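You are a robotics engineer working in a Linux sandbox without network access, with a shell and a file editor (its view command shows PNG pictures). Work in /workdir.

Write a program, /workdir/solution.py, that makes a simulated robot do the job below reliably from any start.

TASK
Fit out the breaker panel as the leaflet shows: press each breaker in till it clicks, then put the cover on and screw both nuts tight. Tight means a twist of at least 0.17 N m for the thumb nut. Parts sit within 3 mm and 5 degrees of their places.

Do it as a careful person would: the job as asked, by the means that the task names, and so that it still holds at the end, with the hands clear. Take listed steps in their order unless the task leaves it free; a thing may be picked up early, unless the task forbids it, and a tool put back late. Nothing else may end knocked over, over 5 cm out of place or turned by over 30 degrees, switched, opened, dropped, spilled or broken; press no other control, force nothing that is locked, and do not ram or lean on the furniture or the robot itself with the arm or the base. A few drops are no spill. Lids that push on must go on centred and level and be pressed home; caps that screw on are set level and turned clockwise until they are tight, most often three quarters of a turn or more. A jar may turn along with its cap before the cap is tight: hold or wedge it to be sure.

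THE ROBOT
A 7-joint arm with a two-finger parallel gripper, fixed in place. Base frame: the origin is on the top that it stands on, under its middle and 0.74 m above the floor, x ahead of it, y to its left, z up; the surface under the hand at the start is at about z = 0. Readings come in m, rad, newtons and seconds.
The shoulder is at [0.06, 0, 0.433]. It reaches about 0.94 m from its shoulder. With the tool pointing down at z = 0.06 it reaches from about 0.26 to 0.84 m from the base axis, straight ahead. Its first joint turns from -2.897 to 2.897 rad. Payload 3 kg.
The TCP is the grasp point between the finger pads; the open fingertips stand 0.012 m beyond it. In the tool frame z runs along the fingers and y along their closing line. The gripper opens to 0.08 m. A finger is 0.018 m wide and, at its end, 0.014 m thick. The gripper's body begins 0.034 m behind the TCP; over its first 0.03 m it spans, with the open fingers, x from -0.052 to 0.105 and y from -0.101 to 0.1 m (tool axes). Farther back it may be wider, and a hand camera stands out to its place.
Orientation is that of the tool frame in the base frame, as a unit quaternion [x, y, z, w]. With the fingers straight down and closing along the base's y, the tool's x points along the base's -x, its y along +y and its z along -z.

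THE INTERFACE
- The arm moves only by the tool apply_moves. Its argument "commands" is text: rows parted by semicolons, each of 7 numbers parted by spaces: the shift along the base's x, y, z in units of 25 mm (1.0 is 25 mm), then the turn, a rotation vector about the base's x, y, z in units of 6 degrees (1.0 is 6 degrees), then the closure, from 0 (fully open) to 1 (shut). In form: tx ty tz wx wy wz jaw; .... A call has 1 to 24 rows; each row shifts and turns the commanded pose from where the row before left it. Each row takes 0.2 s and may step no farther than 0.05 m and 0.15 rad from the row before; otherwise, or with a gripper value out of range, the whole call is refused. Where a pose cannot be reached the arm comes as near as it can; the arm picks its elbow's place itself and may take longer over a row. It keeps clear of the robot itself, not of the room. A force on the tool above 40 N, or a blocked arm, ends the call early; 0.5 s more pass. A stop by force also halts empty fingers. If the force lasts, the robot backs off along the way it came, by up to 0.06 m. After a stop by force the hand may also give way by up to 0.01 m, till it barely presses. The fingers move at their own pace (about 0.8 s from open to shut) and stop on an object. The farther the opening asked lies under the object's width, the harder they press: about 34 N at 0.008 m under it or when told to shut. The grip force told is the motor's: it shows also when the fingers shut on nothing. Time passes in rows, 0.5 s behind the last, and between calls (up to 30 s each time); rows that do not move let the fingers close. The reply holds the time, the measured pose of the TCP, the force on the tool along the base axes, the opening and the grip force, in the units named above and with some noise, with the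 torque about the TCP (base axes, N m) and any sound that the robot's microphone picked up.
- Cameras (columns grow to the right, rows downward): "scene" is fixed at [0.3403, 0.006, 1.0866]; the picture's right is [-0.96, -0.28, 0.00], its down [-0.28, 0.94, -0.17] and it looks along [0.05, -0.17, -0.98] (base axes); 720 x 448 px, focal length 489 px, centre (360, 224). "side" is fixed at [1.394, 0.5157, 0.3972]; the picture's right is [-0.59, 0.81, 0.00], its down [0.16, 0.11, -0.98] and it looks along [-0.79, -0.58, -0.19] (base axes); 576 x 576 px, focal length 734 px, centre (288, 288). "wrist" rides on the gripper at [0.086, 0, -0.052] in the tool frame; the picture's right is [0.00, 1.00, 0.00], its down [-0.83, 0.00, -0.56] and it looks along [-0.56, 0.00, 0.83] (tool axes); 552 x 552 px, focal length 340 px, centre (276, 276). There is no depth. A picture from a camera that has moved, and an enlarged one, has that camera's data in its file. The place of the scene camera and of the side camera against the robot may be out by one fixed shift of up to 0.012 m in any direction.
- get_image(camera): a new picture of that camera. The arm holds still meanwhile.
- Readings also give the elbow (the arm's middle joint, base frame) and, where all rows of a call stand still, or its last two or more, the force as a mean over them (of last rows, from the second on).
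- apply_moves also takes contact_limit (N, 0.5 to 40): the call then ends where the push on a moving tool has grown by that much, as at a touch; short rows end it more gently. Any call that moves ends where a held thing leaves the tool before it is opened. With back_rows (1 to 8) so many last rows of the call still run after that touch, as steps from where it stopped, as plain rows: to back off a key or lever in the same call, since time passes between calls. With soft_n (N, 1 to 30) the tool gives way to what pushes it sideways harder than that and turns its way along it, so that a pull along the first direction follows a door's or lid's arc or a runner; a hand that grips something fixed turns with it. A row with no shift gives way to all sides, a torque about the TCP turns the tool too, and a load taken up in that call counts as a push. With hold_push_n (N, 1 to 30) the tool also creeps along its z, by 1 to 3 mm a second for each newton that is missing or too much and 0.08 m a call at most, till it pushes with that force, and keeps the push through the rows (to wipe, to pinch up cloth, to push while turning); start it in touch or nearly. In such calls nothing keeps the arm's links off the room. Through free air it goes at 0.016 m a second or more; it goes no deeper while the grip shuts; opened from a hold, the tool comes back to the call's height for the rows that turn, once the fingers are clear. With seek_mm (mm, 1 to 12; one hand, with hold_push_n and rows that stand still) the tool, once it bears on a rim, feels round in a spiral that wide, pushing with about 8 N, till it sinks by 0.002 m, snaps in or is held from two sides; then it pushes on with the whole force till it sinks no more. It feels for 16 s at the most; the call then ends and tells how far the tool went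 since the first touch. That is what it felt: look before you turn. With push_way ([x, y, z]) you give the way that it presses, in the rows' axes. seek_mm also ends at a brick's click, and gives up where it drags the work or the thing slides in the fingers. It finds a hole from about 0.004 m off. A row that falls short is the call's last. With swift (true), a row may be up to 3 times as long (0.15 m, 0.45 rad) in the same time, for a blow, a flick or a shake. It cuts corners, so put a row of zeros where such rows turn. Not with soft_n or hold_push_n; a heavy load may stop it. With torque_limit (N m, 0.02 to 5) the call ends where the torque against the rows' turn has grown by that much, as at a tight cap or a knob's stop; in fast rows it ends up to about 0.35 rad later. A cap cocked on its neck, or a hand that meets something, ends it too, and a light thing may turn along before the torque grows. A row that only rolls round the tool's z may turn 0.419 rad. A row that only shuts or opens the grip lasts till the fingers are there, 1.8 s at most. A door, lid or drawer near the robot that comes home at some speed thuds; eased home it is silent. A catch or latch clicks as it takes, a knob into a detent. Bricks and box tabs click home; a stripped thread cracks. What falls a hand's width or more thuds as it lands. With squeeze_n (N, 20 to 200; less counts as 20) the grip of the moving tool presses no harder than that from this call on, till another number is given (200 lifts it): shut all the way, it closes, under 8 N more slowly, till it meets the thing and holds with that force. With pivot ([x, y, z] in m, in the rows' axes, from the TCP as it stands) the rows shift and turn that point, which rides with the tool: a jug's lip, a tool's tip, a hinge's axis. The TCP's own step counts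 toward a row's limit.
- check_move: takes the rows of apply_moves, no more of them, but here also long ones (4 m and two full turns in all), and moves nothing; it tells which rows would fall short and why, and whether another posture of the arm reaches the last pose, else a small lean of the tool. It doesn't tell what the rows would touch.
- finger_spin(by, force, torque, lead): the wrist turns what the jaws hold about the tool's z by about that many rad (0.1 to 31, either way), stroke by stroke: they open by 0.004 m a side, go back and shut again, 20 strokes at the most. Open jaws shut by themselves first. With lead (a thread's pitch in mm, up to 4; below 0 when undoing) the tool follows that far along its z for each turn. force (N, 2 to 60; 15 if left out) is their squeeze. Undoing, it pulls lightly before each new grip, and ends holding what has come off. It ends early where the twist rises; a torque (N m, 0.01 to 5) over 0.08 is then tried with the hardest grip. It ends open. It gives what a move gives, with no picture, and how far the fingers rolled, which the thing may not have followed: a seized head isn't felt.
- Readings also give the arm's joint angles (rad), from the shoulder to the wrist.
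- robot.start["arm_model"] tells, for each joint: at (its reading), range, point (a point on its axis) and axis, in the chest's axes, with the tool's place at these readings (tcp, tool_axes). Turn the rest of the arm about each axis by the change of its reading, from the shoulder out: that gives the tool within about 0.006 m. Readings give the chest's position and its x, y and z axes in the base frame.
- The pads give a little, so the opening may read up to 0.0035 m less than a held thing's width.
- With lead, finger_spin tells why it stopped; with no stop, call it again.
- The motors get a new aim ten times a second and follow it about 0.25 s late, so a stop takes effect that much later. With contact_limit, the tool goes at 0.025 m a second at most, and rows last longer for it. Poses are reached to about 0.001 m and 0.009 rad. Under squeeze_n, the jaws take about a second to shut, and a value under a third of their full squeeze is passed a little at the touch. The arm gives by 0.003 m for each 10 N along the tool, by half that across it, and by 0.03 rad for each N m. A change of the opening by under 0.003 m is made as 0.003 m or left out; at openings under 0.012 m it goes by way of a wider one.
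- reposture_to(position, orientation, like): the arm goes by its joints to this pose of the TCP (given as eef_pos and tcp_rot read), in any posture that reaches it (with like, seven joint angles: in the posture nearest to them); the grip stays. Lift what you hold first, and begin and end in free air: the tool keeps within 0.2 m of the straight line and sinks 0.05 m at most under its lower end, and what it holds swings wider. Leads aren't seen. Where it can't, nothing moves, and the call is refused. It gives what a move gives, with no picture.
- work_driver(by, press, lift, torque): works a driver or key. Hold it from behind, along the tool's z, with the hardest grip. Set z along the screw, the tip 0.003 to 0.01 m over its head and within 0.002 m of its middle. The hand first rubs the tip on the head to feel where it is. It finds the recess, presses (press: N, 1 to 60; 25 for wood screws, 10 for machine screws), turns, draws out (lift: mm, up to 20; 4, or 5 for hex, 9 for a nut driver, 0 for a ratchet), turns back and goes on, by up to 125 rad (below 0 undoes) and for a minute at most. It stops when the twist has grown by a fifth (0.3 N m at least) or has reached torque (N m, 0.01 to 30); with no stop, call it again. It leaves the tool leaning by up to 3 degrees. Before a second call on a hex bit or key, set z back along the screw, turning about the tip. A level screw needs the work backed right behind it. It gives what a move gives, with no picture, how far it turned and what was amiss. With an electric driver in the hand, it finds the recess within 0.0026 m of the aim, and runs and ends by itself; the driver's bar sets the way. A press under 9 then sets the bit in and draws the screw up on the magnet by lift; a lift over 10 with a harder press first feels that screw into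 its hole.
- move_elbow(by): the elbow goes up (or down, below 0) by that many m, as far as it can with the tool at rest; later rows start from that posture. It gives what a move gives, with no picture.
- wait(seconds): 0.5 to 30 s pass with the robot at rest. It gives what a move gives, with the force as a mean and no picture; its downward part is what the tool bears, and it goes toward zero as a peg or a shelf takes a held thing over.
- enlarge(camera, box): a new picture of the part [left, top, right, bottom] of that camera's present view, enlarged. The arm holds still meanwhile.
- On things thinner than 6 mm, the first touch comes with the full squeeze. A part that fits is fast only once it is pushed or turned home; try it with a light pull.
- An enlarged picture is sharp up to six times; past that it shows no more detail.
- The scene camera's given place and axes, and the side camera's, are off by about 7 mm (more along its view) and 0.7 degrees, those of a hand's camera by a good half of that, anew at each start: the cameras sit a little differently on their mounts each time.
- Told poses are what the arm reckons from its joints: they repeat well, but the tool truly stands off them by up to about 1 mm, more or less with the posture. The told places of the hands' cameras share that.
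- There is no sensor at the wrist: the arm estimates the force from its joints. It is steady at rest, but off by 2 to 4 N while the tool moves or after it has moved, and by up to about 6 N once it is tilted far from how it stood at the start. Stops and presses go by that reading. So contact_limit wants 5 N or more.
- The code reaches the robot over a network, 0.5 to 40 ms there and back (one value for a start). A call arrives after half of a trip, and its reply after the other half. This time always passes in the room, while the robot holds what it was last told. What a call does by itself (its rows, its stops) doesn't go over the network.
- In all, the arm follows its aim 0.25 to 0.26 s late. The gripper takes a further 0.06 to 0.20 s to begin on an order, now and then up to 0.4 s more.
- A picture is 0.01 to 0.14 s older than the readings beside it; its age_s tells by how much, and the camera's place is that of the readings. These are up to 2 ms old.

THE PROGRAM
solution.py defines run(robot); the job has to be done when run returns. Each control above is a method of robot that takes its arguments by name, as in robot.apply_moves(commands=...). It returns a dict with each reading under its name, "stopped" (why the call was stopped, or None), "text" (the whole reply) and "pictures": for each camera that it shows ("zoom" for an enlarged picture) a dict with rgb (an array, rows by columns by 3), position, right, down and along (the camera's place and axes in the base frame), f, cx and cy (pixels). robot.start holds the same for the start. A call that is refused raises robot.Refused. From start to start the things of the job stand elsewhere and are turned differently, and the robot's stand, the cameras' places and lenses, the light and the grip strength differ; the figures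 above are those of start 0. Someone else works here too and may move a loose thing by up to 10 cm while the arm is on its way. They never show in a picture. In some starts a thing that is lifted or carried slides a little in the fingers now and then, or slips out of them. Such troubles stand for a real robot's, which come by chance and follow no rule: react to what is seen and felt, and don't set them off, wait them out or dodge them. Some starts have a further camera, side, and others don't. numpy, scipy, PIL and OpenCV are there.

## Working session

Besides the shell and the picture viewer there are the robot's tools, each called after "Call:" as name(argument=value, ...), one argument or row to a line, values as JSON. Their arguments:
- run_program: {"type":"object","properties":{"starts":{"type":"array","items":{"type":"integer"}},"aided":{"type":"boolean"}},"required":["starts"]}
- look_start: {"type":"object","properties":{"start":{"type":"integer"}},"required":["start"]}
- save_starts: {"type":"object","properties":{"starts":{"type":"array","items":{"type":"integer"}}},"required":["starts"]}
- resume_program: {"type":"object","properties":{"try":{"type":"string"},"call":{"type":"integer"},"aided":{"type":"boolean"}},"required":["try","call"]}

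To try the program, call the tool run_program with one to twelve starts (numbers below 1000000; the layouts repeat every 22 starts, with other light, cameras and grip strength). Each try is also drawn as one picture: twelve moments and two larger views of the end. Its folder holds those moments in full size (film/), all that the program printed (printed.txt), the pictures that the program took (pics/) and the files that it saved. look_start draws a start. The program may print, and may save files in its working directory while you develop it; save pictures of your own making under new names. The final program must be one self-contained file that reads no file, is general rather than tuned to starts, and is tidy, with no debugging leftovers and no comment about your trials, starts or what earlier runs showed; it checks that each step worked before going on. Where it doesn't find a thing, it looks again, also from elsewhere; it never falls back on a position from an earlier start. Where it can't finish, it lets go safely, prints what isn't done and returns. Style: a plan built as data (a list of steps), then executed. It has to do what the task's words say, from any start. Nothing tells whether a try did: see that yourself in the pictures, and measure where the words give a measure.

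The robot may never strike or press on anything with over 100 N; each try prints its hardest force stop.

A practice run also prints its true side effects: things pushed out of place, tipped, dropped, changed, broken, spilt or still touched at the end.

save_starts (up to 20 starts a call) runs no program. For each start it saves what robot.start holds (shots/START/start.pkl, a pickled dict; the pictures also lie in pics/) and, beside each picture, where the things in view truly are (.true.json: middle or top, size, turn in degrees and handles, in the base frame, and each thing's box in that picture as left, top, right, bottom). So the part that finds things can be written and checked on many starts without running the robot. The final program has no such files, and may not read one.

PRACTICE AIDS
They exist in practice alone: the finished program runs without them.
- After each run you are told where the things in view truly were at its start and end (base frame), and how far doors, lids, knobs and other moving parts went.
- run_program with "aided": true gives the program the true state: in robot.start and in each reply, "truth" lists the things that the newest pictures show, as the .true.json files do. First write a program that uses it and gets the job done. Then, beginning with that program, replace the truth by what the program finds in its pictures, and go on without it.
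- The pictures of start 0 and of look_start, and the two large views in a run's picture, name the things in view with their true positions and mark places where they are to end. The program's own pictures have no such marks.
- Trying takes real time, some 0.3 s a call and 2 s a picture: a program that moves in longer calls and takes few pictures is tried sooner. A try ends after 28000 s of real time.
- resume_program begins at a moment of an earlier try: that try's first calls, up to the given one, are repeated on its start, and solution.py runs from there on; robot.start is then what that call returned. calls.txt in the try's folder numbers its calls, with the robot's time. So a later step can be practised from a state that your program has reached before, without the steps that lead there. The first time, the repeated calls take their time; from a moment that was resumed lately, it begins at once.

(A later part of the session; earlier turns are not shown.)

```bash
cd /workdir; cat src/f_hand.py src/g_grips.py src/h_parts.py src/j_bench.py
```

```text
# ---------------------------------------------------------------- moving and looking

HOVER = 75 * MM          # this far back from a grip, the wrist camera looks right at it
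ROOM = 25 * MM           # kept round the arm on its longer ways
GIVE = 0.33 * MM         # of the arm for each newton


@dataclass
class Load:
    part: object
    pose: np.ndarray     # in the tool's frame
    taken: object        # the hold by which it was picked up


class Hand:
    """The robot's controls in terms of poses."""

    def __init__(self, robot):
        self.robot = robot
        self.arm = Arm(robot.start)
        self.random = np.random.default_rng(0)
        self.mount = np.eye(4)      # the wrist camera's true place against its told one
        self.closure = 0.0
        self.load = None
        self.clicks = 0
        self.note(robot.start)
        told = View(robot.start["pictures"]["wrist"]).told @ inverse(CAMERA)
        self.bias = shift(*self.pose[:3, 3] - told[:3, 3])      # between the camera's told place and the tool's

    def note(self, reply):
        self.reply = reply
        self.pose = frame(reply["eef_pos"], Rotation.from_quat(reply["tcp_rot"]).as_matrix())
        self.joints = np.array(reply["joint angles"], float)
        self.gap = float(reply["finger_gap"])
        self.force = np.array(reply["ft_force"], float)
        sounds = reply.get("text", "").partition("heard:")[2].partition("\n")[0]
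        self.clicks += "snap" in sounds or "click" in sounds
        return reply.get("stopped")

    def check(self, reply):
        """Note a reply and make sure that the load is still held; tells why the call was stopped, if it was."""
        stopped = self.note(reply)
        if self.load and stopped:
            self.note(self.robot.wait(seconds=0.6))
        if self.load and self.gap < self.load.taken.grip.width - 6 * MM:
            raise Dropped(f"the {self.load.part.kind} part slipped out of the fingers")
        return stopped

    def send(self, steps, **options):
        """Run rows, each a shift and a rotation vector; tells why they were stopped, if they were."""
        rows = [" ".join(f"{value:.4f}" for value in (*step[:3] / (25 * MM), *step[3:] / (6 * DEG), self.closure))
                for step in steps]
        for first in range(0, len(rows), 24):
            stopped = self.check(self.robot.apply_moves(commands="; ".join(rows[first:first + 24]), **options))
            if stopped:
                return stopped
        return None

    def move(self, goal, stride=15 * MM, **options):
        """Go straight to the goal."""
        way = offset(self.pose, goal)
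        count = int(max(np.linalg.norm(way[:3]) / stride, np.linalg.norm(way[3:]) / 0.08)) + 1
        return self.send([way / count] * count + [np.zeros(6)], **options)

    def ease(self):
        """Rise by as much as the arm has given under its push."""
        self.send([np.r_[max(self.force[2], 0) * GIVE * Z, 0, 0, 0], np.zeros(6)])

    def open(self, gap=FULL_GAP):
        self.closure = float(np.clip(1 - gap / FULL_GAP, 0, 1))
        self.load = None
        self.send([np.zeros(6)] * 3)

    def shut(self, squeeze=200):
        self.closure = 1.0
        self.send([np.zeros(6)] * 4, squeeze_n=squeeze)

    def clearance(self, joints, obstacles):
        tools = self.arm.tools(joints)
        room = np.minimum(self.arm.clearance(joints, obstacles), obstacles.clearance(tools, PALM + fingers(self.gap)))
        if self.load:
            room = np.minimum(room, obstacles.clearance(tools, self.load.part.shape.hull, self.load.pose))
        return room

    def route(self, goal, obstacles):
        """Postures from here to the goal posture, with clear ways between them."""
        ends = np.array([self.joints, goal])
        tools, tight = self.arm.tools(ends), self.clearance(ends, obstacles)
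        inward = -np.c_[tools[:, :2, 3], np.zeros(2)]
        raised = [self.arm.solve([shift(*(rise * Z + pull * way)) @ tool for tool, way in zip(tools, inward)], ends, 20, 0)[0]
                  for rise, pull in ((0.04, 0), (0.1, 0), (0.1, 0.1), (0.2, 0.1), (0.3, -0.2))]
        shares = self.random.random((40, 1))
        scattered = [a + shares * (b - a) + self.random.normal(0, 0.2, (40, 7)) * self.random.random((40, 1)) * 2
                     for a, b in raised[1::2]]
        nodes = np.clip(np.concatenate(raised + scattered), self.arm.low, self.arm.high)
        nodes = np.concatenate([ends, nodes[self.clearance(nodes, obstacles) > min(ROOM, tight.min())]])
        lengths = 0.2 + np.linalg.norm((nodes[:, None] - nodes) * [1, 1.5, 1, 1, 0.5, 0.5, 0.3], axis=2)
        clear = {}

        def passable(a, b):
            if (a, b) not in clear:
                way = np.linspace(nodes[a], nodes[b], int(np.abs(nodes[b] - nodes[a]).max() / 0.03) + 2)
                gone = np.linalg.norm(self.arm.tools(way)[:, None, :3, 3] - tools[:, :3, 3], axis=2)
                needed = np.minimum(ROOM, (tight - 2 * MM + 0.08 * gone).min(1))
                clear[a, b] = (self.clearance(way, obstacles) > needed).all()
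            lengths[a, b] *= clear[a, b]
            return clear[a, b]

        for _ in range(400):
            before, path = dijkstra(lengths, indices=0, return_predecessors=True)[1], [1]
            while path[0] > 0:
                path.insert(0, before[path[0]])
            if path[0] < 0:
                break
            if all(passable(a, b) for a, b in zip(path, path[1:])):
                return nodes[path]
        raise Trouble("no clear way for the arm")

    def reposture(self, joints):
        """Go to a posture that is not far off; where the arm declines that, its tool goes along the same way."""
        tool = self.arm.tools(joints)[0]
        try:
            stopped = self.check(self.robot.reposture_to(position=tool[:3, 3].tolist(), like=joints.tolist(),
                                                         orientation=Rotation.from_matrix(tool[:3, :3]).as_quat().tolist()))
        except self.robot.Refused:
            dbg('Refused', self.joints, joints, tool[:3, 3], self.clearance(np.array([self.joints, joints]), Obstacles([(np.eye(4), FIXTURES)])))
            tools = self.arm.tools(np.linspace(self.joints, joints, int(np.abs(joints - self.joints).max() / 0.03) + 2))
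            stopped = self.send([offset(a, b) for a, b in zip(tools, tools[1:])])
            dbg('  went', self.joints, mm(inverse(tool) @ self.pose))
        if stopped:
            raise Trouble(f"the arm was stopped on its way: {stopped}")

    def travel(self, goal, obstacles):
        """Go to a posture round the obstacles."""
        path = self.route(goal, obstacles)
        for a, b in zip(path, path[1:]):
            for joints in np.linspace(a, b, int((np.abs(b - a) / [0.5, 0.5, 0.5, 0.5, 1, 1, 1.5]).max()) + 2)[1:]:
                self.reposture(joints)

    def view(self, picture):
        """A picture from the wrist, which also tells the tool's pose more finely than the readings do."""
        view = View(picture)
        view.told = self.bias @ view.told
        view.pose = view.told @ self.mount
        self.pose = view.told @ inverse(CAMERA)
        view.blinds = [(self.pose, [solid + [[-1.5 * MM], [1.5 * MM]] for solid in fingers(self.gap)])]
        return view

    def look(self):
        return self.view(self.robot.get_image(camera="wrist")["pictures"]["wrist"])

    def zoom(self, wide, point, size):
        """An enlargement of the wide view, of a square of this size round a point."""
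        half = np.clip(size / 2 * wide.scale(point), wide.size[0] / 12, wide.size.min() / 2)
        middle = np.clip(wide.project(point), half, wide.size - half)
        square = [int(round(value)) for value in (*(middle - half), *(middle + half))]
        return self.view(self.robot.enlarge(camera="wrist", box=square)["pictures"]["zoom"])


# ---------------------------------------------------------------- grips

@dataclass
class Grip:
    pose: np.ndarray     # of the tool, in the part's frame
    width: float
    cost: float = 0.0

    @property
    def opening(self):
        return min(self.width + 14 * MM, FULL_GAP)

    @property
    def hand(self):
        return PALM + fingers(self.width, self.opening)


def pinches(shape, solid, axis, middle, step, turns=range(0, 360, 10), penalty=0.0):
    """Grips on the two faces of a box across one axis, with the pads well on them and the hand clear of the part."""
    others = [k for k in range(3) if k != axis]
    centre, width = solid.mean(0), solid[1, axis] - solid[0, axis]
    ticks = [centre[k] + step * np.arange(-n, n + 1) for k in others
             for n in [int(((solid[1, k] - solid[0, k]) / 2 + 3 * MM) / step)]]
    places = np.tile(centre, (len(ticks[0]) * len(ticks[1]), 1))
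    places[:, others] = list(product(*ticks))
    closing, first = np.eye(3)[axis], np.eye(3)[others[0]]
    axes = [np.array([np.cross(side * closing, along), side * closing, along]).T for side in (-1, 1)
            for along in (turn(closing, angle * DEG)[:3, :3] @ first for angle in turns)]
    poses = np.array([frame(place, each) for place in places for each in axes])
    pad = np.array([(x, 0, z) for x in np.linspace(-7.5, 7.5, 6) for z in np.linspace(-6, 10, 6)]) * MM
    spots = np.einsum("nij,kj->nki", poses[:, :3, :3], pad) + poses[:, None, :3, 3]
    share = ((spots > solid[0]) & (spots < solid[1])).all(2).mean(1)
    lever = np.linalg.norm((poses[:, :3, 3] - middle)[:, others], axis=1)
    cost = penalty + 1.5 * (1 - share) + 15 * lever
    keep = np.flatnonzero(share >= 0.4)
    hand = PALM + fingers(width + 3 * MM, min(width + 14 * MM, FULL_GAP))
    keep = keep[Obstacles([(np.eye(4), shape.hull)]).clearance(poses[keep], hand) > 1.4 * MM]
    return [Grip(poses[k], width, cost[k]) for k in keep]


@cache
def grips(kind):
    """All ways to hold a loose part of this kind."""
    if kind == "nut":
        return [Grip(shift(z=rise) @ turn(Z, yaw * DEG) @ turn(Y, lean * DEG) @ DOWN, 2 * NUT_RADIUS,
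                     lean ** 2 / 600 + 100 * (rise - 14.5 * MM))
                for yaw in range(0, 360, 15) for lean in range(-40, 41, 10) for rise in np.array([14.5, 16.5]) * MM]
    if kind == "cover":
        handle, middle = COVER.solids[-1], np.array([0, HANDLE_Y, 0.012])
        return (pinches(COVER, handle, 1, middle, 2.5 * MM, range(0, 360, 10))
                + pinches(COVER, handle, 0, middle, 2.5 * MM, range(0, 360, 10), 1.0))
    shape, middle = BREAKERS[kind], np.array([0, 0, 0.03])
    half = shape.solids[0][1, 0] / MM
    found = pinches(shape, box(-half, half, -22, 22, 52, 65), 1, middle, 2.5 * MM)
    found += pinches(shape, box(-half, half, -38, 38, 3, 51), 1, middle, 6 * MM, range(0, 360, 15), 1.5)
    found += pinches(shape, box(-half, half, -38, 38, 3, 52), 0, middle, 10 * MM, range(0, 360, 15), 0.3)
    for y0, y1, top in ((-36, -22, 52), (22, 36, 52), (-22, -3, 65), (5, 22, 65)):
        found += pinches(shape, box(-half, half, y0, y1, 0, top), 2, middle, 4 * MM, range(0, 360, 15), 0.3)
    return found


# ---------------------------------------------------------------- finding and following the loose parts

@cache
def skin(kind):
    """Points on a part's surface, their normals scaled by area, and which of them are coloured."""
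    if kind == "nut":
        ways = np.array([(np.cos(angle), np.sin(angle), 0) for angle in np.arange(16) * np.pi / 8])
        points = np.concatenate([ways * 6.5 + 14 * Z, ways * 10 + 14 * Z, ways * 12.1 + 11.5 * Z, ways * 12.1 + 6.5 * Z])
        normals = np.concatenate([np.tile(Z * 11, (16, 1)), np.tile(Z * 15, (16, 1)), ways * 24, ways * 24])
        return points * MM, normals * MM ** 2, np.ones(len(points), bool)
    points, normals, coloured = [], [], []
    for solid, step, colour in zip(SHAPES[kind].solids, (11 * MM, 6 * MM), (False, True)):
        counts = np.maximum(np.round((solid[1] - solid[0]) / step), 1)
        cell = (solid[1] - solid[0]) / counts
        for axis, side in product(range(3), (0, 1)):
            ticks = [[solid[side, k]] if k == axis else solid[0, k] + (np.arange(counts[k]) + 0.5) * cell[k] for k in range(3)]
            for point in product(*ticks):
                points.append(point)
                normals.append(np.eye(3)[axis] * (2 * side - 1) * cell.prod() / cell[axis])
                coloured.append(colour)
    return np.array(points), np.array(normals), np.array(coloured)


@cache
def rests(kind):
    """The poses in which a part lies still on the table, with its middle over the origin; upright comes first."""
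    turns = [np.eye(4)] + [turn(axis, angle * DEG) for axis in (Y, X) for angle in (-90, 90) if kind in POLES]
    shape = SHAPES[kind]
    points = np.concatenate([corners(solid) for solid in shape.hull])
    return [shift(*-carry(each, shape.middle)[:2], -carry(each, points)[:, 2].min()) @ each for each in turns]


def colour_maps(view, cast):
    """How much each pixel looks like each kind of part, and like a breaker's grey body."""
    _, warm, green = (view.tint - cast).transpose(2, 0, 1)
    gold = ramp(green, 0.17, 0.37) * ramp(warm, 0.5, 0.8)
    return {"red": ramp(-green, 0.3, 0.5), "green": ramp(green, 0.25, 0.45) * ramp(-warm, -0.5, -0.3),
            "blue": ramp(-warm, 0.25, 0.45), "yellow": gold, "nut": gold,
            "body": ramp(-warm, -0.24, -0.1) * ramp(warm, -0.6, -0.4) * ramp(-np.abs(green), -0.4, -0.25)}


def colour_cast(views, panel):
    """The tint that the camera gives to the panel's grey walls and tray."""
    points = carry(panel, [(x, y, z) for x in np.linspace(-0.09, 0.09, 9) for y, z in
                           ((-0.02, TRAY_Z), (0, TRAY_Z), (-0.0781, 0.04), (-0.0749, 0.04), (0.0749, 0.04), (0.0781, 0.04))])
    tints = [view.read(view.tint, view.project(points))[view.shows(points, [(panel, PANEL.solids)])] for view in views]
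    return np.median(np.concatenate(tints), 0) * [0, 1, 1]


def exposure(view, kind, poses, blinds):
    """For each pose: the pixels of the part's skin points, the areas that they show, and those with nothing in the way."""
    points, normals, _ = skin(kind)
    spots = np.einsum("nij,kj->nki", poses[:, :3, :3], points) + poses[:, None, :3, 3]
    eyes = np.einsum("nji,nj->ni", poses[:, :3, :3], view.eye - poses[:, :3, 3])[:, None] + 0 * points
    depths = np.maximum((spots - view.eye) @ view.pose[:3, 2], 0.01)
    free = np.maximum(((eyes - points) * normals).sum(2), 0) * view.focal ** 2 / depths ** 3
    facing = free > 0
    free[facing] *= ~hidden(np.broadcast_to(points, eyes.shape)[facing], eyes[facing], SHAPES[kind].solids[:3])
    shown = free.copy()
    shown[free > 0] *= view.shows(spots[free > 0], blinds)
    return view.project(spots), shown, free


def likeness(view, maps, kind, poses, blinds, sliver=3):
    """For each pose: how well the picture's colours suit the part, its share in sight, and its coloured area.

    A colour of which fewer pixels should show than a sliver has gets the benefit of the doubt.
    """
    pixels, shown, free = exposure(view, kind, poses, blinds)
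    coloured = skin(kind)[2]
    shares = [((view.read(maps[name], pixels) * shown)[:, which].sum(1) + sliver) / (shown[:, which].sum(1) + sliver)
              for name, which in ((kind, coloured), ("body", ~coloured)) if which.any()]
    return np.min(shares, 0), shown.sum(1) / free.sum(1), shown[:, coloured].sum(1)


def right_way_round(view, kind, pose, blinds):
    """A breaker's pose or its half turn, whichever suits its rivets, screws and toggle windows; and how clearly."""
    half, poles = SHAPES[kind].solids[0][1, 0] / MM, (np.arange(POLES[kind]) - (POLES[kind] - 1) / 2) * PITCH / MM
    marks = [((x, y, 44), (1, 1, 0)) for x in (-half, half) for y in (27, -12)]
    marks += [((x + aside, -30 + along, 52.5), (0.25, 0, 0)) for x in poles for aside, along in product((-1.8, 1.8), repeat=2)]
    marks += [((x + aside, 9.5, 65), (-0.3, 0, 0)) for x in poles for aside in (-2, 2)]
    points, weights = np.array([mark[0] for mark in marks]) * MM, np.array([mark[1] for mark in marks])
    here, there = carry(pose, points), carry(pose, points * [1, -1, 1])
    seen = np.logical_and(*(view.shows(spots, [(pose, SHAPES[kind].solids), *blinds]) for spots in (here, there)))
    evidence = ((view.read(view.tint, view.project(here)) - view.read(view.tint, view.project(there))) * weights)[seen].sum()
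    return (pose if evidence >= 0 else pose @ turn(Z, np.pi)), abs(evidence)


def refine(view, maps, kind, area, pose, blinds):
    """A part's pose fitted to the picture, with a merit from its edges, its colours and the size of its blob."""
    slack = leeway(0.01, 0.25 if kind in POLES else 1e-3, 1 * MM)
    found = fit([view], SHAPES[kind], pose, slack, blinds, 5 * MM)
    if kind in POLES:
        other, clearness = right_way_round(view, kind, found.pose, blinds)
        found = fit([view], SHAPES[kind], other if clearness > 0.3 else found.pose, slack, blinds, 2 * MM)
    (suits,), (share,), (size,) = likeness(view, maps, kind, found.pose[None], blinds)
    merit = found.support * suits * min(size / area, area / (size + 1e-9)) ** 0.5 * ramp(share, 0.1, 0.4)
    if kind == "nut":
        hole, *face = view.read(view.tint, view.project(carry(found.pose, [(0, 0, NUT_HEIGHT), *skin(kind)[0][:16]])))[:, LIGHT]
        merit *= ramp(np.median(face) - hole, 0, 0.25) * ramp(size / area, 0.55, 0.8)
    return merit, found.pose


def explain(view, maps, kind, blob, level, blinds):
    """The part of this kind, resting on that level, that best explains a blob of its colour, with its merit."""
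    centre, area = blob
    points, _, coloured = skin(kind)
    yaws = np.arange(0, 360, 10 if kind in POLES else 360) * DEG
    poses = np.array([shift(z=level) @ turn(Z, yaw) @ rest for rest in rests(kind)[::2] for yaw in yaws])
    anchors = poses[:, :3, :3] @ points[coloured].mean(0) + poses[:, :3, 3]
    aims = view.on_level(np.tile(centre, (len(poses), 1)), anchors[:, 2:])
    poses[:, :3, 3] += aims - anchors
    for _ in range(2):
        pixels, shown, free = exposure(view, kind, poses, blinds)
        weights = (shown + 1e-3 * free + 1e-9)[:, coloured, None]
        poses[:, :3, 3] += aims - view.on_level((pixels[:, coloured] * weights).sum(1) / weights.sum(1), anchors[:, 2:])
    suits, _, expected = likeness(view, maps, kind, poses, blinds)
    score = suits * np.minimum(expected / area, area / (expected + 1e-9)) ** 0.5
    best = 0.0, poses[0]
    for k in np.argsort(-score)[:6]:
        if score[k] > max(0.5, score.max() - 0.2) and best[0] < 0.75:
            best = max(best, refine(view, maps, kind, area, poses[k], blinds), key=lambda entry: entry[0])
    return best


def blobs(view, colour):
    """Middles and areas of the patches of a colour that are about as big as a breaker's cap or a nut."""
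    bridge = max(3, int(2 * MM * view.scale(view.on_level(view.size / 2, 0.02))) | 1)
    mask = cv2.morphologyEx((colour > 0.5).astype(np.uint8), cv2.MORPH_CLOSE, np.ones((bridge, bridge), np.uint8))
    _, _, stats, centres = cv2.connectedComponentsWithStats(mask)
    found = [(centre + 0.5, area) for centre, area in zip(centres[1:], stats[1:, cv2.CC_STAT_AREA]) if area > 30]
    return [(centre, area) for centre, area in found
            if 100 < area / (MM * view.scale(view.on_level(centre, 0.02))) ** 2 < 8000]


# ---------------------------------------------------------------- what is known of the table

@dataclass(eq=False)
class Part:
    kind: str
    pose: np.ndarray
    quality: float = 0.0       # of the sighting that gave the pose
    seen: int = 0              # the number of the last picture that showed it
    doubts: int = 0            # pictures since then that should have shown it
    fitted: bool = False

    @property
    def shape(self):
        return SHAPES[self.kind]

    @property
    def middle(self):
        return carry(self.pose, self.shape.middle)


class Bench:
    """The panel, the leaflet and the parts, as they were last seen."""

    def __init__(self, panel):
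        self.panel = panel
        self.leaflet = None
        self.cover_rest = []             # the block under the cover, once the cover is off it
        self.parts = []
        self.cast = np.zeros(3)
        self.pictures = 0
        self.footing = [np.zeros(2)]     # points that are known to lie on the table

    @property
    def level(self):
        return self.panel[2, 3]

    def loose(self, kind):
        return [part for part in self.parts if part.kind == kind and not part.fitted]

    def missing(self):
        return [kind for kind, count in KIT.items() if sum(part.kind == kind for part in self.parts) < count]

    def surroundings(self):
        """The leaflet, the wall behind it, and the ends of the table, where other work stands."""
        if self.leaflet is None:
            leaflet, hull = self.panel @ shift(y=0.11) @ LEAFLET_LEAN, [box(-400, 400, -4, 307, -150, 4)]
        else:
            leaflet, hull = self.leaflet, LEAFLET.hull
        wall = carry(inverse(self.panel) @ leaflet, (0, 0.303, 0))[1] / MM + 20
        return [(leaflet, hull), (self.panel, [box(-1500, 1500, wall, 900, 0, 1000), box(390, 1500, -150, 900, 0, 56),
                                               box(560, 1500, -150, 900, 0, 280), box(-1500, -500, -100, 900, 0, 60)])]

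    def obstacles(self, *without, table=True):
        parts = [(part.pose, part.shape.hull) for part in self.parts if part not in without]
        return Obstacles([(np.eye(4), FIXTURES[0 if table else 1:]), (self.panel, PANEL.hull),
                          *self.surroundings(), *self.cover_rest, *parts])

    def blinds(self, *without):
        """What may hide things from a camera."""
        things = [(np.eye(4), FIXTURES[2:]), (self.panel, PANEL.solids[:5])]
        things += [] if self.leaflet is None else [(self.leaflet, LEAFLET.solids)]
        return things + [(part.pose, part.shape.solids) for part in self.parts if part not in without]

    def on_table(self, point):
        """Whether a point lies where the kit's parts can be: before the wall and short of the other work."""
        x, y, _ = carry(inverse(self.panel), point)
        return -0.48 < x < 0.34 and -0.48 < y < 0.3

    def take_in(self, view, enlarge):
        """Bring the parts up to date from a wrist picture; enlarge(point, size) gives a closer view for new ones."""
        self.pictures += 1
        maps = colour_maps(view, self.cast)
        self.follow_cover(view)
        for kind in (*POLES, "nut"):
            for blob in blobs(view, maps[kind]):
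                self.follow_blob(view, maps, kind, blob, enlarge)
            for part in self.loose(kind):
                if part.seen < self.pictures:
                    self.follow_edges(view, maps, part)
            spare = sum(part.kind == kind for part in self.parts) - KIT[kind]
            for part in sorted(self.loose(kind), key=lambda part: (-part.doubts, part.seen, part.quality))[:max(spare, 0)]:
                self.parts.remove(part)

    def follow_edges(self, view, maps, part):
        """Confirm, doubt or forget a part that its colour did not show."""
        blinds, sharpness = self.blinds(part), view.scale(part.middle)
        (suits,), (share,), _ = likeness(view, maps, part.kind, part.pose[None], blinds, (9 * MM * sharpness) ** 2)
        if share < 0.6 or sharpness < 700 or unit(view.eye - part.middle)[2] < 0.25:
            return
        found = fit([view], part.shape, part.pose, leeway(5 * MM, 0.1 if part.kind in POLES else 1e-3, 1 * MM), blinds)
        if suits < 0.3:
            self.parts.remove(part)
        elif suits < 0.6 or found.support < 0.6:
            part.doubts += 1
        elif sharpness > 1300:
            part.pose, part.seen, part.doubts = found.pose, self.pictures, 0

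    def owner(self, view, kind, pixel):
        """The known part of this kind whose colour should show at the pixel."""
        points, _, coloured = skin(kind)
        misses = {part: np.linalg.norm(view.project(carry(part.pose, points[coloured])) - pixel, axis=1).min()
                  / view.scale(part.middle) for part in self.parts if part.kind == kind}
        return min((part for part in misses if misses[part] < 10 * MM), key=misses.get, default=None)

    def follow_blob(self, view, maps, kind, blob, enlarge):
        part = self.owner(view, kind, blob[0])
        blinds = self.blinds(part)
        spot = view.on_level(blob[0], 0.06 if kind in POLES else 0.009)
        if part.fitted if part else not (self.on_table(spot) and view.shows(spot[None], blinds)[0]):
            return
        merit, pose = refine(view, maps, kind, blob[1], part.pose, blinds) if part else (0.0, None)
        if merit < 0.6:
            merit, pose = max((merit + 0.05, pose), explain(view, maps, kind, blob, self.level, blinds), key=lambda entry: entry[0])
        if merit < 0.3:
            return
        middle = carry(pose, SHAPES[kind].middle)
        sharpness = view.scale(middle)
        known = part and near(part.pose, pose, 5 * MM, 8 * DEG)
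        if not known and sharpness < 2000:
            close = enlarge(middle, 0.16 if kind in POLES else 0.08)
            maps, sharpness = colour_maps(close, self.cast), close.scale(middle)
            points, _, coloured = skin(kind)
            expected = close.project(carry(pose, points[coloured].mean(0)))
            blob = min(blobs(close, maps[kind]), key=lambda each: np.linalg.norm(each[0] - expected) / each[1] ** 0.5, default=None)
            if blob is None:
                return
            merit, pose = refine(close, maps, kind, blob[1], pose, blinds)
            if merit < 0.7:
                merit, pose = max((merit, pose), explain(close, maps, kind, blob, self.level, blinds), key=lambda entry: entry[0])
        if not known and merit < 0.5:
            return
        if part is None:
            part = Part(kind, pose)
            self.parts.append(part)
        quality = merit * min(sharpness, 2000) / 2000
        if not known or quality > 0.7 * part.quality:
            part.pose, part.quality = pose, quality
        part.seen, part.doubts = self.pictures, 0

    def follow_cover(self, view):
        part = next((part for part in self.parts if part.kind == "cover"), None)
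        blinds = self.blinds(part)
        if part and (part.fitted or view.shows(carry(part.pose, COVER.edges).mean(1), blinds).mean() < 0.5):
            return
        found = search([view], COVER, part.pose, leeway(0.01, 0.05, 3 * MM, 1 * DEG), blinds, (4,)) if part else Fit(np.eye(4))
        around = carry(self.panel, (0.25, 0, 0))
        if found.support < 0.75 and view.shows(around[None])[0]:
            found = best_fit([found, find_cover(view, around, blinds)])
        if found.support > 0.6 and found.points > 150:
            if part is None:
                part = Part("cover", found.pose)
                self.parts.append(part)
            if found.support > min(0.8, part.quality) or not near(found.pose, part.pose, 20 * MM, 10 * DEG):
                part.pose, part.quality = found.pose, found.support
            part.seen = self.pictures
```

```bash
cd /workdir; cat src/k_survey.py src/l_plan.py
```

```text
# ---------------------------------------------------------------- getting to know the table

def go_and_look(hand, bench, target, distance, pitches=(17, 34)):
    """A wrist picture of a point from about that far, or None if the camera can't be brought there."""
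    aim = CAMERA[:3, :3] @ unit((0, -0.12, 1))
    tools = np.array([turn(Z, yaw * DEG) @ DOWN @ turn(Y, pitch * DEG) for yaw in range(0, 360, 30) for pitch in pitches])
    eyes = target - distance * tools[:, :3, :3] @ aim
    tools[:, :3, 3] = eyes - tools[:, :3, :3] @ CAMERA[:3, 3]
    obstacles = bench.obstacles()
    joints, strain = hand.arm.postures(tools, obstacles, ROOM)
    cost = strain + 0.3 * np.abs(joints - hand.joints).sum(1) + np.where(hand.clearance(joints, obstacles) > ROOM, 0, np.inf)
    for k, eye in enumerate(eyes):
        cost[k] += 3 * any(hidden(carry(inverse(pose), [target]), carry(inverse(pose), eye), solids)[0]
                           for pose, solids in bench.blinds()[:3])
    if not np.isfinite(cost.min()):
        return None
    hand.travel(joints[cost.argmin()], obstacles)
    return hand.look()


def lookout(hand, bearing):
    """The posture with the hand drawn in and raised, towards a bearing."""
    tool = shift(*hand.arm.points[0][:2]) @ turn(Z, bearing) @ shift(0.33, 0, 0.42) @ DOWN
    return hand.arm.solve(tool, np.r_[bearing, hand.joints[1:6], 0])[0][0]


def locate_panel(hand):
    """The panel's rough pose, from the fixed cameras or else from the wrist, with the arm at several bearings."""
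    found = find_panel(View(hand.robot.start["pictures"]["scene"]))
    fixtures, first = Obstacles([(np.eye(4), FIXTURES)]), hand.joints[0]
    hand.travel(lookout(hand, first), fixtures)
    for bearing in sorted(np.arange(-135, 46, 45) * DEG, key=lambda angle: abs(angle - first)):
        if found.support > 0.68:
            break
        hand.travel(lookout(hand, bearing), fixtures)
        scene = View(hand.robot.get_image(camera="scene")["pictures"]["scene"])
        found = best_fit([found, find_panel(scene), find_panel(hand.look())])
    if found.support < 0.55:
        raise Trouble("the panel was not found")
    return levelled(found.pose)


def spin_over_panel(hand, bench):
    """Pictures from above the panel, with only the last joint turned between them."""
    obstacles = bench.obstacles()
    tools = [bench.panel @ shift(0, -0.015, 0.22) @ turn(Z, yaw) @ DOWN for yaw in np.arange(4) * np.pi / 2]
    joints, strain = hand.arm.postures(tools, obstacles)
    if not np.isfinite(strain.min()):
        raise Trouble("the panel is out of reach")
    views = []
    for spin in np.linspace(hand.arm.high[6] - 0.4, hand.arm.low[6] + 0.4, 4):
        hand.travel(np.r_[joints[strain.argmin(), :6], spin], obstacles)
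        views.append(hand.look())
    return views


def meet_panel(hand, bench):
    """Find the panel with the wrist camera and calibrate that on it; gives the pictures."""
    for distance in (0.4, 0.33, 0.46):
        view = go_and_look(hand, bench, bench.panel[:3, 3], distance)
        found = find_panel(view) if view else Fit(bench.panel)
        dbg('far look', found.support, mm(inverse(bench.panel) @ found.pose))
        if found.support > 0.6:
            bench.panel = levelled(found.pose)
            views = [view, *spin_over_panel(hand, bench)]
            mount, panel, agreeing = calibrate(views, bench.panel)
            if agreeing >= 3:
                hand.mount, bench.panel = mount, panel
                return views
    raise Trouble("the pictures of the panel disagree")


def observe(hand, bench, view=None):
    """Take a wrist picture, unless one is given, and bring the bench up to date from it."""
    view = view or hand.look()
    bench.take_in(view, lambda point, size: hand.zoom(view, point, size))
    return view


def survey(hand):
    """Find the panel, calibrate the wrist camera on it, and find the leaflet and the loose parts."""
    bench = Bench(locate_panel(hand))
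    views = meet_panel(hand, bench)
    bench.cast = colour_cast(views, bench.panel)
    for x, y in ((0, 0.13), (0.25, -0.02), (0.02, -0.2), (-0.24, -0.15), (-0.22, 0.08)):
        view = go_and_look(hand, bench, carry(bench.panel, (x, y, 0)), 0.36)
        if view:
            views.append(view)
            if bench.leaflet is None:
                found = find_leaflet(views, bench.panel)
                bench.leaflet = found.pose if found.support > 0.5 else None
            observe(hand, bench, view)
    hand.mount, bench.panel, agreeing = calibrate(views, bench.panel)
    dbg('calibrated', agreeing, mm(hand.mount), mm(bench.panel))
    hunt(hand, bench, bench.panel[:3, 3], lambda: not bench.missing())
    bench.footing += [part.middle[:2] for part in bench.parts] + list(carry(bench.panel, corners(PANEL.hull[4]))[:, :2])
    return bench


def hunt(hand, bench, around, enough):
    """Look the table over, beginning near a point, until enough has been found."""
    spots = carry(bench.panel, [(x, y, 0) for x in (-0.33, -0.18, 0, 0.18) for y in (-0.32, -0.15, 0, 0.13)])
    for spot in [around, *sorted(spots, key=lambda spot: np.linalg.norm(spot - around))]:
        if enough():
            return
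        view = go_and_look(hand, bench, spot, 0.28)
        if view:
            observe(hand, bench, view)


def look_again(hand, bench, part):
    """Look from elsewhere for a part that was not where it should be, and forget it if it does not show."""
    since, place = bench.pictures, part.middle
    for distance in (0.24, 0.34):
        view = go_and_look(hand, bench, place, distance)
        if view:
            observe(hand, bench, view)
        if part.seen > since or part not in bench.parts:
            break
    else:
        bench.parts.remove(part)
    hunt(hand, bench, place, lambda: part.kind not in bench.missing())


# ---------------------------------------------------------------- choosing grips and places

LIFT = 50 * MM


@dataclass
class Hold:
    """A grip on a part at some pose, with the posture that reaches it."""
    grip: Grip
    pose: np.ndarray
    cost: float
    joints: np.ndarray = None

    @property
    def tool(self):
        return self.pose @ self.grip.pose


def fitting_grips(kind):
    """The grips in which a part goes into its place."""
    if kind == "cover":
        return [grip for grip in grips(kind) if grip.pose[2, 2] < -0.8]
    if kind == "nut":
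        return [grip for grip in grips(kind) if grip.pose[2, 2] < -0.999]
    return [Grip(shift(z=SHOULDER_Z + TIP + 2.5 * MM) @ turn(Z, yaw) @ DOWN, 44 * MM, cost)
            for yaw, cost in ((np.pi, 0), (0, 0.5))]


def righting_grips(kind, rest):
    """The best grips that take a breaker from this way of lying and can stand it upright."""
    best = {}
    for grip in sorted(grips(kind), key=lambda grip: grip.cost):
        if max((rest @ grip.pose)[2, 2], grip.pose[2, 2]) < -0.62 and lowest(rest @ grip.pose, grip.hand)[0] > 3 * MM:
            best.setdefault(tuple(np.sign(grip.pose[:3, 1].round(1))), grip)
    return list(best.values())


def lowest(tools, solids):
    points = np.concatenate([corners(solid) for solid in solids])
    tools = np.reshape(tools, (-1, 4, 4))
    return (tools[:, 2, :3] @ points.T).min(1) + tools[:, 2, 3]


def with_room(holds, obstacles, level):
    """The holds that leave the hand clear, there and on its ways in and out, dearer the tighter they are."""
    clear = []
    for width in {hold.grip.width for hold in holds}:
        group = [hold for hold in holds if hold.grip.width == width]
        hand, tools = group[0].grip.hand, np.array([hold.tool for hold in group])
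        height = lowest(tools, hand) - level
        room = np.where((height > 2.2 * MM) & (tools[:, 2, 2] < -0.3), FAR, 0)
        for before, after, spare in ((np.eye(4), np.eye(4), 0), (np.eye(4), shift(z=-HOVER), 6 * MM),
                                     (np.eye(4), shift(z=-HOVER / 3), 0), (shift(z=LIFT), np.eye(4), 3 * MM)):
            some = room > 2.5 * MM
            room[some] = np.minimum(room[some], obstacles.clearance(before @ tools[some] @ after, hand) - spare)
        clear += [Hold(hold.grip, hold.pose, hold.cost + 2 * ramp(-gap, -12 * MM, 0) ** 2 + 0.5 * ramp(-low, -5 * MM, -2 * MM))
                  for hold, gap, low in zip(group, room, height) if gap > 2.5 * MM]
    return sorted(clear, key=lambda hold: hold.cost)


def in_reach(arm, holds, obstacles):
    """The holds that the arm reaches, with their postures, dearer the more awkward those are."""
    if not holds:
        return []
    tools = np.array([hold.tool for hold in holds])
    joints, strain = arm.postures(tools, obstacles, onward=(tools @ shift(z=-HOVER), shift(z=LIFT) @ tools))
    return sorted((Hold(hold.grip, hold.pose, hold.cost + extra, posture)
                   for hold, posture, extra in zip(holds, joints, strain) if np.isfinite(extra)), key=lambda hold: hold.cost)


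def holds_on(arm, bench, part, choice, *ignored):
    """How the part can be taken where it lies: the best hold for each direction of the hand."""
    holds = [Hold(grip, part.pose, grip.cost) for grip in choice if part.pose[2, :3] @ grip.pose[:3, 2] < -0.55]
    level = bench.level if part.kind == "cover" else lowest(part.pose, part.shape.hull)[0]
    best = {}
    for hold in with_room(holds, bench.obstacles(part, *ignored, table=False), level):
        best.setdefault((hold.grip.width, *hold.grip.pose[:3, 1:3].round(2).flat), hold)
    return in_reach(arm, list(best.values()), bench.obstacles(part, *ignored))


def free_spots(arm, bench, part, shun=None):
    """Roomy places on the table, apart from each other, that the arm reaches with ease."""
    grid = carry(bench.panel, [(x, y, 0.012) for x in np.arange(-0.36, 0.3, 0.015) for y in np.arange(-0.33, 0.2, 0.015)])
    grid = grid[Delaunay(bench.footing).find_simplex(grid[:, :2]) >= 0]
    obstacles = bench.obstacles(part, table=False)
    room = np.minimum(*(obstacles.distances(grid + rise * Z).min(1) for rise in (0, 0.04)))
    radius = np.linalg.norm(grid[:, :2] - arm.points[0][:2], axis=1)
    cost = 40 * np.maximum(0.14 - room, 0) + 10 * np.maximum(np.abs(radius - 0.5) - 0.08, 0)
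    cost += np.linalg.norm(grid - part.middle, axis=1)
    cost[room < (0.04 if part.kind == "nut" else 0.062)] = np.inf
    if shun is not None:
        cost[np.linalg.norm(grid - shun, axis=1) < 0.17] = np.inf
    spots = []
    while len(spots) < 8 and np.isfinite(cost.min()):
        spots.append((shift(*grid[cost.argmin(), :2], bench.level), cost.min()))
        cost[np.linalg.norm(grid - grid[cost.argmin()], axis=1) < 0.05] = np.inf
    return spots


def best_set_down(arm, bench, part, picks, rest, onward, shun=None):
    """The best pair of holds that puts the part down in that rest where one of the onward grips can take it."""
    things, obstacles = bench.obstacles(part, table=False), bench.obstacles(part)
    picks = [pick for pick in picks if (rest @ pick.grip.pose)[2, 2] < -0.3
             and lowest(rest @ pick.grip.pose, pick.grip.hand)[0] > 2.5 * MM][:6]
    if not picks:
        return None
    poses = [(spot @ turn(Z, yaw * DEG) @ rest, cost) for spot, cost in free_spots(arm, bench, part, shun) for yaw in range(0, 360, 20)]
    takes = with_room([Hold(grip, pose, cost) for pose, cost in poses for grip in onward], things, bench.level)
    takes = list({id(hold.pose): hold for hold in reversed(in_reach(arm, takes[:160], obstacles))}.values())
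    pick_of = {id(pick.grip): pick for pick in picks}
    puts = with_room([Hold(pick.grip, take.pose, pick.cost + take.cost + 0.5 * apart(pick.pose, take.pose)[1])
                      for pick in picks for take in takes], things, bench.level)
    for first in range(0, min(len(puts), 450), 150):
        reached = in_reach(arm, puts[first:first + 150], obstacles)
        if reached:
            put = min(reached, key=lambda put: put.cost + 0.15 * np.abs(put.joints - pick_of[id(put.grip)].joints).sum())
            return pick_of[id(put.grip)], put
    return None


def plan_shift(arm, bench, part, shun=None):
    """A pick and a set-down that bring the part nearer to being ready for its place, or None."""
    picks, (upright, *others) = holds_on(arm, bench, part, grips(part.kind)), rests(part.kind)
    plan = best_set_down(arm, bench, part, picks, upright, fitting_grips(part.kind), shun)
    for rest in sorted(others, key=lambda rest: -rest[2, :3] @ part.pose[2, :3])[:3]:
        plan = plan or best_set_down(arm, bench, part, picks, rest, righting_grips(part.kind, rest), shun)
    return plan
```

```bash
cd /workdir; cat src/m_carry.py src/n_fit.py src/z_run.py
```

```text
# ---------------------------------------------------------------- taking and setting down

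def posture_near(hand, tool, joints):
    return hand.arm.solve(tool, joints, 30, 0)[0][0]


def regard_load(hand):
    """Look at what is held and bring its place in the fingers up to date."""
    view, load = hand.look(), hand.load
    views, shape = [view.within(hand.pose)], load.part.shape
    found = fit(views, shape, load.pose, np.array([5 * MM, 1 * MM, 5 * MM, 1.5 * DEG, 3 * DEG, 1.5 * DEG]))
    if found.support < 0.9:
        slack = np.array([8 * MM, 1 * MM, 8 * MM, 1.5 * DEG, 8 * DEG, 1.5 * DEG])
        slid = best_fit(fit(views, shape, shift(x * MM, 0, z * MM) @ turn(Y, angle * DEG) @ load.pose, slack)
                        for x, z in ((0, 0), (0, 4), (0, -3), (4, 1), (-4, 1)) for angle in (-16, -7, 0, 7, 16))
        dbg('  slid?', found.support, slid.support, mm(slid.pose @ inverse(load.pose))) if slid.support > found.support + 0.03 else None
        found = slid if slid.support > found.support + 0.08 else found
    dbg('  in hand v', _count[0], found.support, found.points, mm(found.pose @ inverse(load.pose)), 'gap', hand.gap, hand.force)
    if found.support < 0.45:
        raise Trouble(f"the {load.part.kind} part can't be made out between the fingers")
    load.pose = found.pose
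    return view


def pick(hand, bench, part, hold):
    """Take and lift the part, unless a look from close by shows that the hold no longer suits."""
    grip = hold.grip
    dbg('pick', part.kind, 'w', grip.width, 'lean', np.arccos(min(1, -hold.tool[2, 2])) / DEG, 'cost', hold.cost, 'at', part.middle)
    hand.open(grip.opening)
    hand.travel(posture_near(hand, hold.tool @ shift(z=-HOVER), hold.joints), bench.obstacles())
    observe(hand, bench)
    dbg('  hover v', _count[0], part.seen == bench.pictures, part.quality, mm(inverse(hold.pose) @ part.pose))
    if part.seen < bench.pictures:
        look_again(hand, bench, part)
        return False
    tool = part.pose @ grip.pose
    if not near(part.pose, hold.pose, 4 * MM, 5 * DEG) or bench.obstacles(part, table=False).clearance(tool, grip.hand)[0] < 0:
        return False
    hand.move(tool @ shift(z=-HOVER))
    if hand.move(tool, contact_limit=10):
        hand.move(tool @ shift(z=-HOVER))
        raise Trouble(f"the hand met something on its way to the {part.kind} part")
    hand.shut()
    dbg('  shut', hand.gap, hand.reply['gripper_force'], hand.force, mm(inverse(tool) @ hand.pose))
    if abs(hand.gap + 1 * MM - grip.width) > 3 * MM:
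        hand.open(grip.opening)
        hand.move(tool @ shift(z=-HOVER))
        raise Trouble(f"the fingers did not close on the {part.kind} part")
    hand.load = Load(part, inverse(grip.pose), Hold(grip, part.pose, hold.cost, hand.joints))
    if part.kind == "cover" and not bench.cover_rest:
        bench.cover_rest = [(part.pose, [COVER_REST])]
    if hand.move(shift(z=LIFT) @ tool, stride=8 * MM):
        raise Trouble(f"the {part.kind} part does not come up")
    regard_load(hand)
    return True


def put(hand, bench, hold):
    """Set the held part down."""
    part = hand.load.part
    hand.travel(posture_near(hand, shift(z=LIFT) @ hold.tool, hold.joints), bench.obstacles(part))
    regard_load(hand)
    tool = hold.pose @ inverse(hand.load.pose)
    hand.move(shift(z=LIFT / 2) @ tool)
    if not hand.move(shift(z=5 * MM) @ tool, 4 * MM, contact_limit=8):
        hand.move(shift(z=-2.5 * MM) @ tool, 1.5 * MM, contact_limit=5)
    dbg('  put', (hand.pose - tool)[:3, 3] / MM, hand.force)
    part.pose = hold.pose
    hand.open(hold.grip.opening)
    hand.move(hand.pose @ shift(z=-HOVER))
    observe(hand, bench)
    dbg('  stands v', _count[0], part.seen == bench.pictures, part.quality, mm(inverse(hold.pose) @ part.pose))


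def rearrange(hand, bench, parts):
    """Bring one of the parts nearer to being ready for its place, or else move a neighbour out of its way."""
    neighbours = [(other, part.middle) for part in parts for other in bench.parts
                  if other is not part and not other.fitted and np.linalg.norm(other.middle - part.middle) < 0.15]
    neighbours.sort(key=lambda entry: np.linalg.norm(entry[0].middle - entry[1]))
    for part, shun in [(part, None) for part in parts] + neighbours:
        plan = part.kind != "cover" and plan_shift(hand.arm, bench, part, shun)
        if plan:
            if pick(hand, bench, part, plan[0]):
                put(hand, bench, plan[1])
            return
    raise Trouble(f"no grip on the {parts[0].kind} part is within reach")


def fetch(hand, bench, kind, seat):
    """Get a part of this kind into the hand, held so that it can go into its seat."""
    for _ in range(12):
        hunt(hand, bench, seat[:3, 3], lambda: bench.loose(kind))
        parts = sorted(bench.loose(kind), key=lambda part: np.linalg.norm(part.middle - seat[:3, 3]))
        if not parts:
            raise Trouble(f"no loose {kind} part was found")
        for part in parts:
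            holds = holds_on(hand.arm, bench, part, fitting_grips(kind)) if part.pose[2, 2] > 0.9 else []
            if holds:
                if pick(hand, bench, part, holds[0]):
                    return part
                break
        else:
            rearrange(hand, bench, parts)
    raise Trouble(f"the {kind} part could not be taken up")


# ---------------------------------------------------------------- fitting the parts

TWIST = 0.32      # N m asked of a thumb nut; it counts as tight from about half of that


def line_up(hand, bench, seat, rise, aside=0.0):
    """Bring the held part over its seat, by a fresh picture of it and the panel; gives the tool's pose at the seat."""
    view, part = regard_load(hand), hand.load.part
    blinds = [*bench.blinds(part)[2:], (hand.pose @ hand.load.pose, part.shape.solids)]
    found = search([view], PANEL, bench.panel, leeway(1.5 * MM, 0.3 * DEG, 1 * MM), blinds, (2,))
    dbg('  panel', found.support, found.points, mm(inverse(bench.panel) @ found.pose))
    if found.support > 0.8 and found.points > 150:
        bench.panel = found.pose
    tool = bench.panel @ seat @ shift(aside) @ inverse(hand.load.pose)
    if hand.move(shift(z=rise) @ tool, contact_limit=8):
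        raise Trouble(f"the {part.kind} part met something over its place")
    return tool


def height_over(hand, tool):
    return hand.pose[2, 3] - tool[2, 3]


def let_go(hand):
    opening = hand.load.taken.grip.opening
    hand.ease()
    hand.open(opening)


def press_in(hand, bench, seat):
    """Lower the held breaker beside its neighbour and press it onto its stab till it clicks."""
    clicks = hand.clicks
    tool = line_up(hand, bench, seat, 80 * MM, 1.2 * MM * (seat[0, 3] < 3 * PITCH))
    if hand.move(shift(z=16 * MM) @ tool, contact_limit=8):
        raise Trouble("the breaker met something on its way down")
    tool = line_up(hand, bench, seat, 13 * MM)
    hand.move(shift(z=-1 * MM) @ tool, 3 * MM, contact_limit=8)
    dbg('  touch', height_over(hand, tool) / MM, hand.force)
    for _ in range(14):
        if hand.clicks > clicks or height_over(hand, tool) > 4 * MM and hand.force[2] > 10:
            break
        if hand.send([np.r_[-1.5 * MM * Z, 0, 0, 0], np.zeros(6)]):
            break
    dbg('  pressed', hand.clicks > clicks, height_over(hand, tool) / MM, hand.force)
    if hand.clicks == clicks:
        raise Trouble("the breaker did not click in")
    let_go(hand)


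def lay_on(hand, bench, seat):
    """Lower the held cover over the studs and the breakers onto the rim."""
    line_up(hand, bench, seat, 26 * MM)
    tool = line_up(hand, bench, seat, 16 * MM)
    hand.move(shift(z=-3 * MM) @ tool, 2 * MM, contact_limit=6)
    dbg('  laid', height_over(hand, tool) / MM, hand.force, hand.reply['moment'])
    if height_over(hand, tool) > 3 * MM:
        raise Trouble("the cover did not come down onto the rim")
    let_go(hand)


def spin(hand, **options):
    """Turn a nut clockwise; tells whether its twist rose to the torque asked."""
    hand.load = None
    stopped = hand.note(hand.robot.finger_spin(lead=1, **options))
    hand.closure = 1 - hand.gap / FULL_GAP
    return "twist" in (stopped or "")


def regain_nut(hand, stud):
    """Set the open fingers square round the nut on a stud again; gives the nut's height on it."""
    height = hand.pose[2, 3] - stud[2, 3] - NUT_GRIP
    found = search([hand.look()], NUT, stud @ shift(z=height), leeway(1 * MM, 1e-3, 6 * MM), (), (3,))
    dbg('  nut at', _count[0], found.support, mm(inverse(stud) @ found.pose))
    if found.support < 0.6 or np.linalg.norm((found.pose - stud)[:2, 3]) > 3 * MM:
        raise Trouble("the nut is not on its stud")
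    hand.move(flat(*found.pose[:2, 3], heading(-hand.pose[:3, 0]), found.pose[2, 3] + NUT_GRIP) @ DOWN, contact_limit=8)
    return found.pose[2, 3] - stud[2, 3]


def screw_on(hand, bench, seat):
    """Set the held nut on its stud, run it down and twist it tight."""
    line_up(hand, bench, seat, 20 * MM)
    tool = line_up(hand, bench, seat, 15 * MM)
    hand.move(shift(z=-2 * MM) @ tool, 1.5 * MM, contact_limit=5)
    dbg('  nut touch', height_over(hand, tool) / MM, hand.force, mm(inverse(tool) @ hand.pose))
    if height_over(hand, tool) > 9 * MM:
        hand.send([np.zeros(6)] * 3, hold_push_n=6, seek_mm=3)
        dbg('  nut sought', height_over(hand, tool) / MM, hand.force, mm(inverse(tool) @ hand.pose))
        if height_over(hand, tool) > 9 * MM:
            raise Trouble("the nut does not go onto its stud")
    for _ in range(9):
        stiff = spin(hand, by=12, force=20, torque=0.1)
        height = regain_nut(hand, bench.panel @ seat)
        if (stiff or height < 0.8 * MM) and spin(hand, by=3, force=60, torque=TWIST):
            if height < 1.5 * MM:
                return
            raise Trouble("the nut jams before it is down")
    raise Trouble("the nut does not get tight")


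# ---------------------------------------------------------------- the plan

@dataclass
class Step:
    name: str
    kind: str
    seat: np.ndarray       # the part's place in the panel's frame
    action: callable
    rise: float            # how high over its place the part is brought


def breaker_step(colour, slots):
    seat = shift((np.mean(slots) - 4.5) * PITCH, 0, TRAY_Z)
    return Step(f"the {colour} breaker in slot {' and '.join(map(str, slots))}", colour, seat, press_in, 95 * MM)


PLAN = [
    breaker_step("red", (1, 2)),
    breaker_step("green", (3,)),
    breaker_step("blue", (4,)),
    breaker_step("green", (5,)),
    breaker_step("yellow", (6, 7)),
    breaker_step("blue", (8,)),
    Step("the cover", "cover", shift(z=RIM_Z), lay_on, 50 * MM),
    *(Step(f"the {side} nut", "nut", shift(x * MM, y * MM, RIM_Z + PLATE), screw_on, 50 * MM) for side, (x, y) in STUDS.items()),
]


def bring(hand, bench, step):
    """Carry the held part over its place; gives its seat, which for a nut is turned as suits the arm."""
    obstacles = bench.obstacles(hand.load.part)
    seats = [step.seat @ turn(Z, yaw * DEG) for yaw in range(0, 360, 30 if step.kind == "nut" else 360)]
    tools = np.array([bench.panel @ seat @ inverse(hand.load.pose) for seat in seats])
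    joints, strain = hand.arm.postures(tools, obstacles, onward=[shift(z=step.rise) @ tools])
    best = np.argmin(strain + 0.2 * np.abs(joints[:, 6] - hand.joints[6]))
    if not np.isfinite(strain[best]):
        raise Trouble("its place is out of reach in this grip")
    hand.travel(posture_near(hand, shift(z=step.rise) @ tools[best], joints[best]), obstacles)
    return seats[best]


def sits_right(view, bench, part, seat):
    slack = leeway(3 * MM, 1e-3, 5 * MM) if part.kind == "nut" else leeway(3 * MM, 3 * DEG, 5 * MM, 3 * DEG)
    found = fit([view], part.shape, bench.panel @ seat, slack, bench.blinds(part))
    dbg('after', part.kind, 'v', _count[0], found.support, found.points, mm(inverse(bench.panel @ seat) @ found.pose))
    part.pose = found.pose
    return found.support > 0.5 and near(found.pose, bench.panel @ seat, 2.5 * MM, 3 * DEG)


def carry_out(hand, bench, step):
    part = fetch(hand, bench, step.kind, bench.panel @ step.seat)
    seat = bring(hand, bench, step)
    try:
        step.action(hand, bench, seat)
    finally:
        part.pose = part.pose if hand.load else bench.panel @ seat
    hand.move(shift(z=HOVER) @ hand.pose, contact_limit=10)
    part.fitted = sits_right(hand.look(), bench, part, seat)
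    if not part.fitted:
        raise Trouble("it does not sit in its place")


def withdraw(hand, bench):
    """Rise clear of the panel and the parts."""
    if hand.pose[2, 3] < bench.level + 0.13:
        hand.move(shift(z=min(0.1, bench.level + 0.17 - hand.pose[2, 3])) @ hand.pose, contact_limit=12)


def recover(hand, bench):
    """After a trouble: get clear, put back what is held, and look for what has fallen."""
    load = hand.load
    try:
        hand.send([np.zeros(6)])
        withdraw(hand, bench)
        if load:
            put(hand, bench, load.taken)
    except Dropped:
        place = hand.pose[:3, 3] * [1, 1, 0]
        bench.parts.remove(load.part)
        hand.open(hand.gap)
        withdraw(hand, bench)
        hunt(hand, bench, place, lambda: load.part.kind not in bench.missing())


def finish(hand, bench):
    """Leave nothing in the fingers, and the hand clear of the work."""
    if hand.load:
        hand.move(shift(z=-0.4) @ hand.pose, 2 * MM, contact_limit=6)
        let_go(hand)
    withdraw(hand, bench)


def run(robot):
    hand, to_do = Hand(robot), list(PLAN)
    try:
        bench = survey(hand)
    except Trouble as trouble:
        print(f"Not done: the whole job, as {trouble}.")
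        return
    dbg('missing', bench.missing())
    failures = 0
    while to_do and failures < 5:
        try:
            if failures:
                recover(hand, bench)
            carry_out(hand, bench, to_do[0])
            to_do, failures = to_do[1:], 0
        except (Trouble, robot.Refused) as trouble:
            print(f"Trouble with {to_do[0].name}: {trouble}.")
            failures += 1
    finish(hand, bench)
    print(f"Not done: {', '.join(step.name for step in to_do)}." if to_do else "Done: the panel is fitted out.")
```

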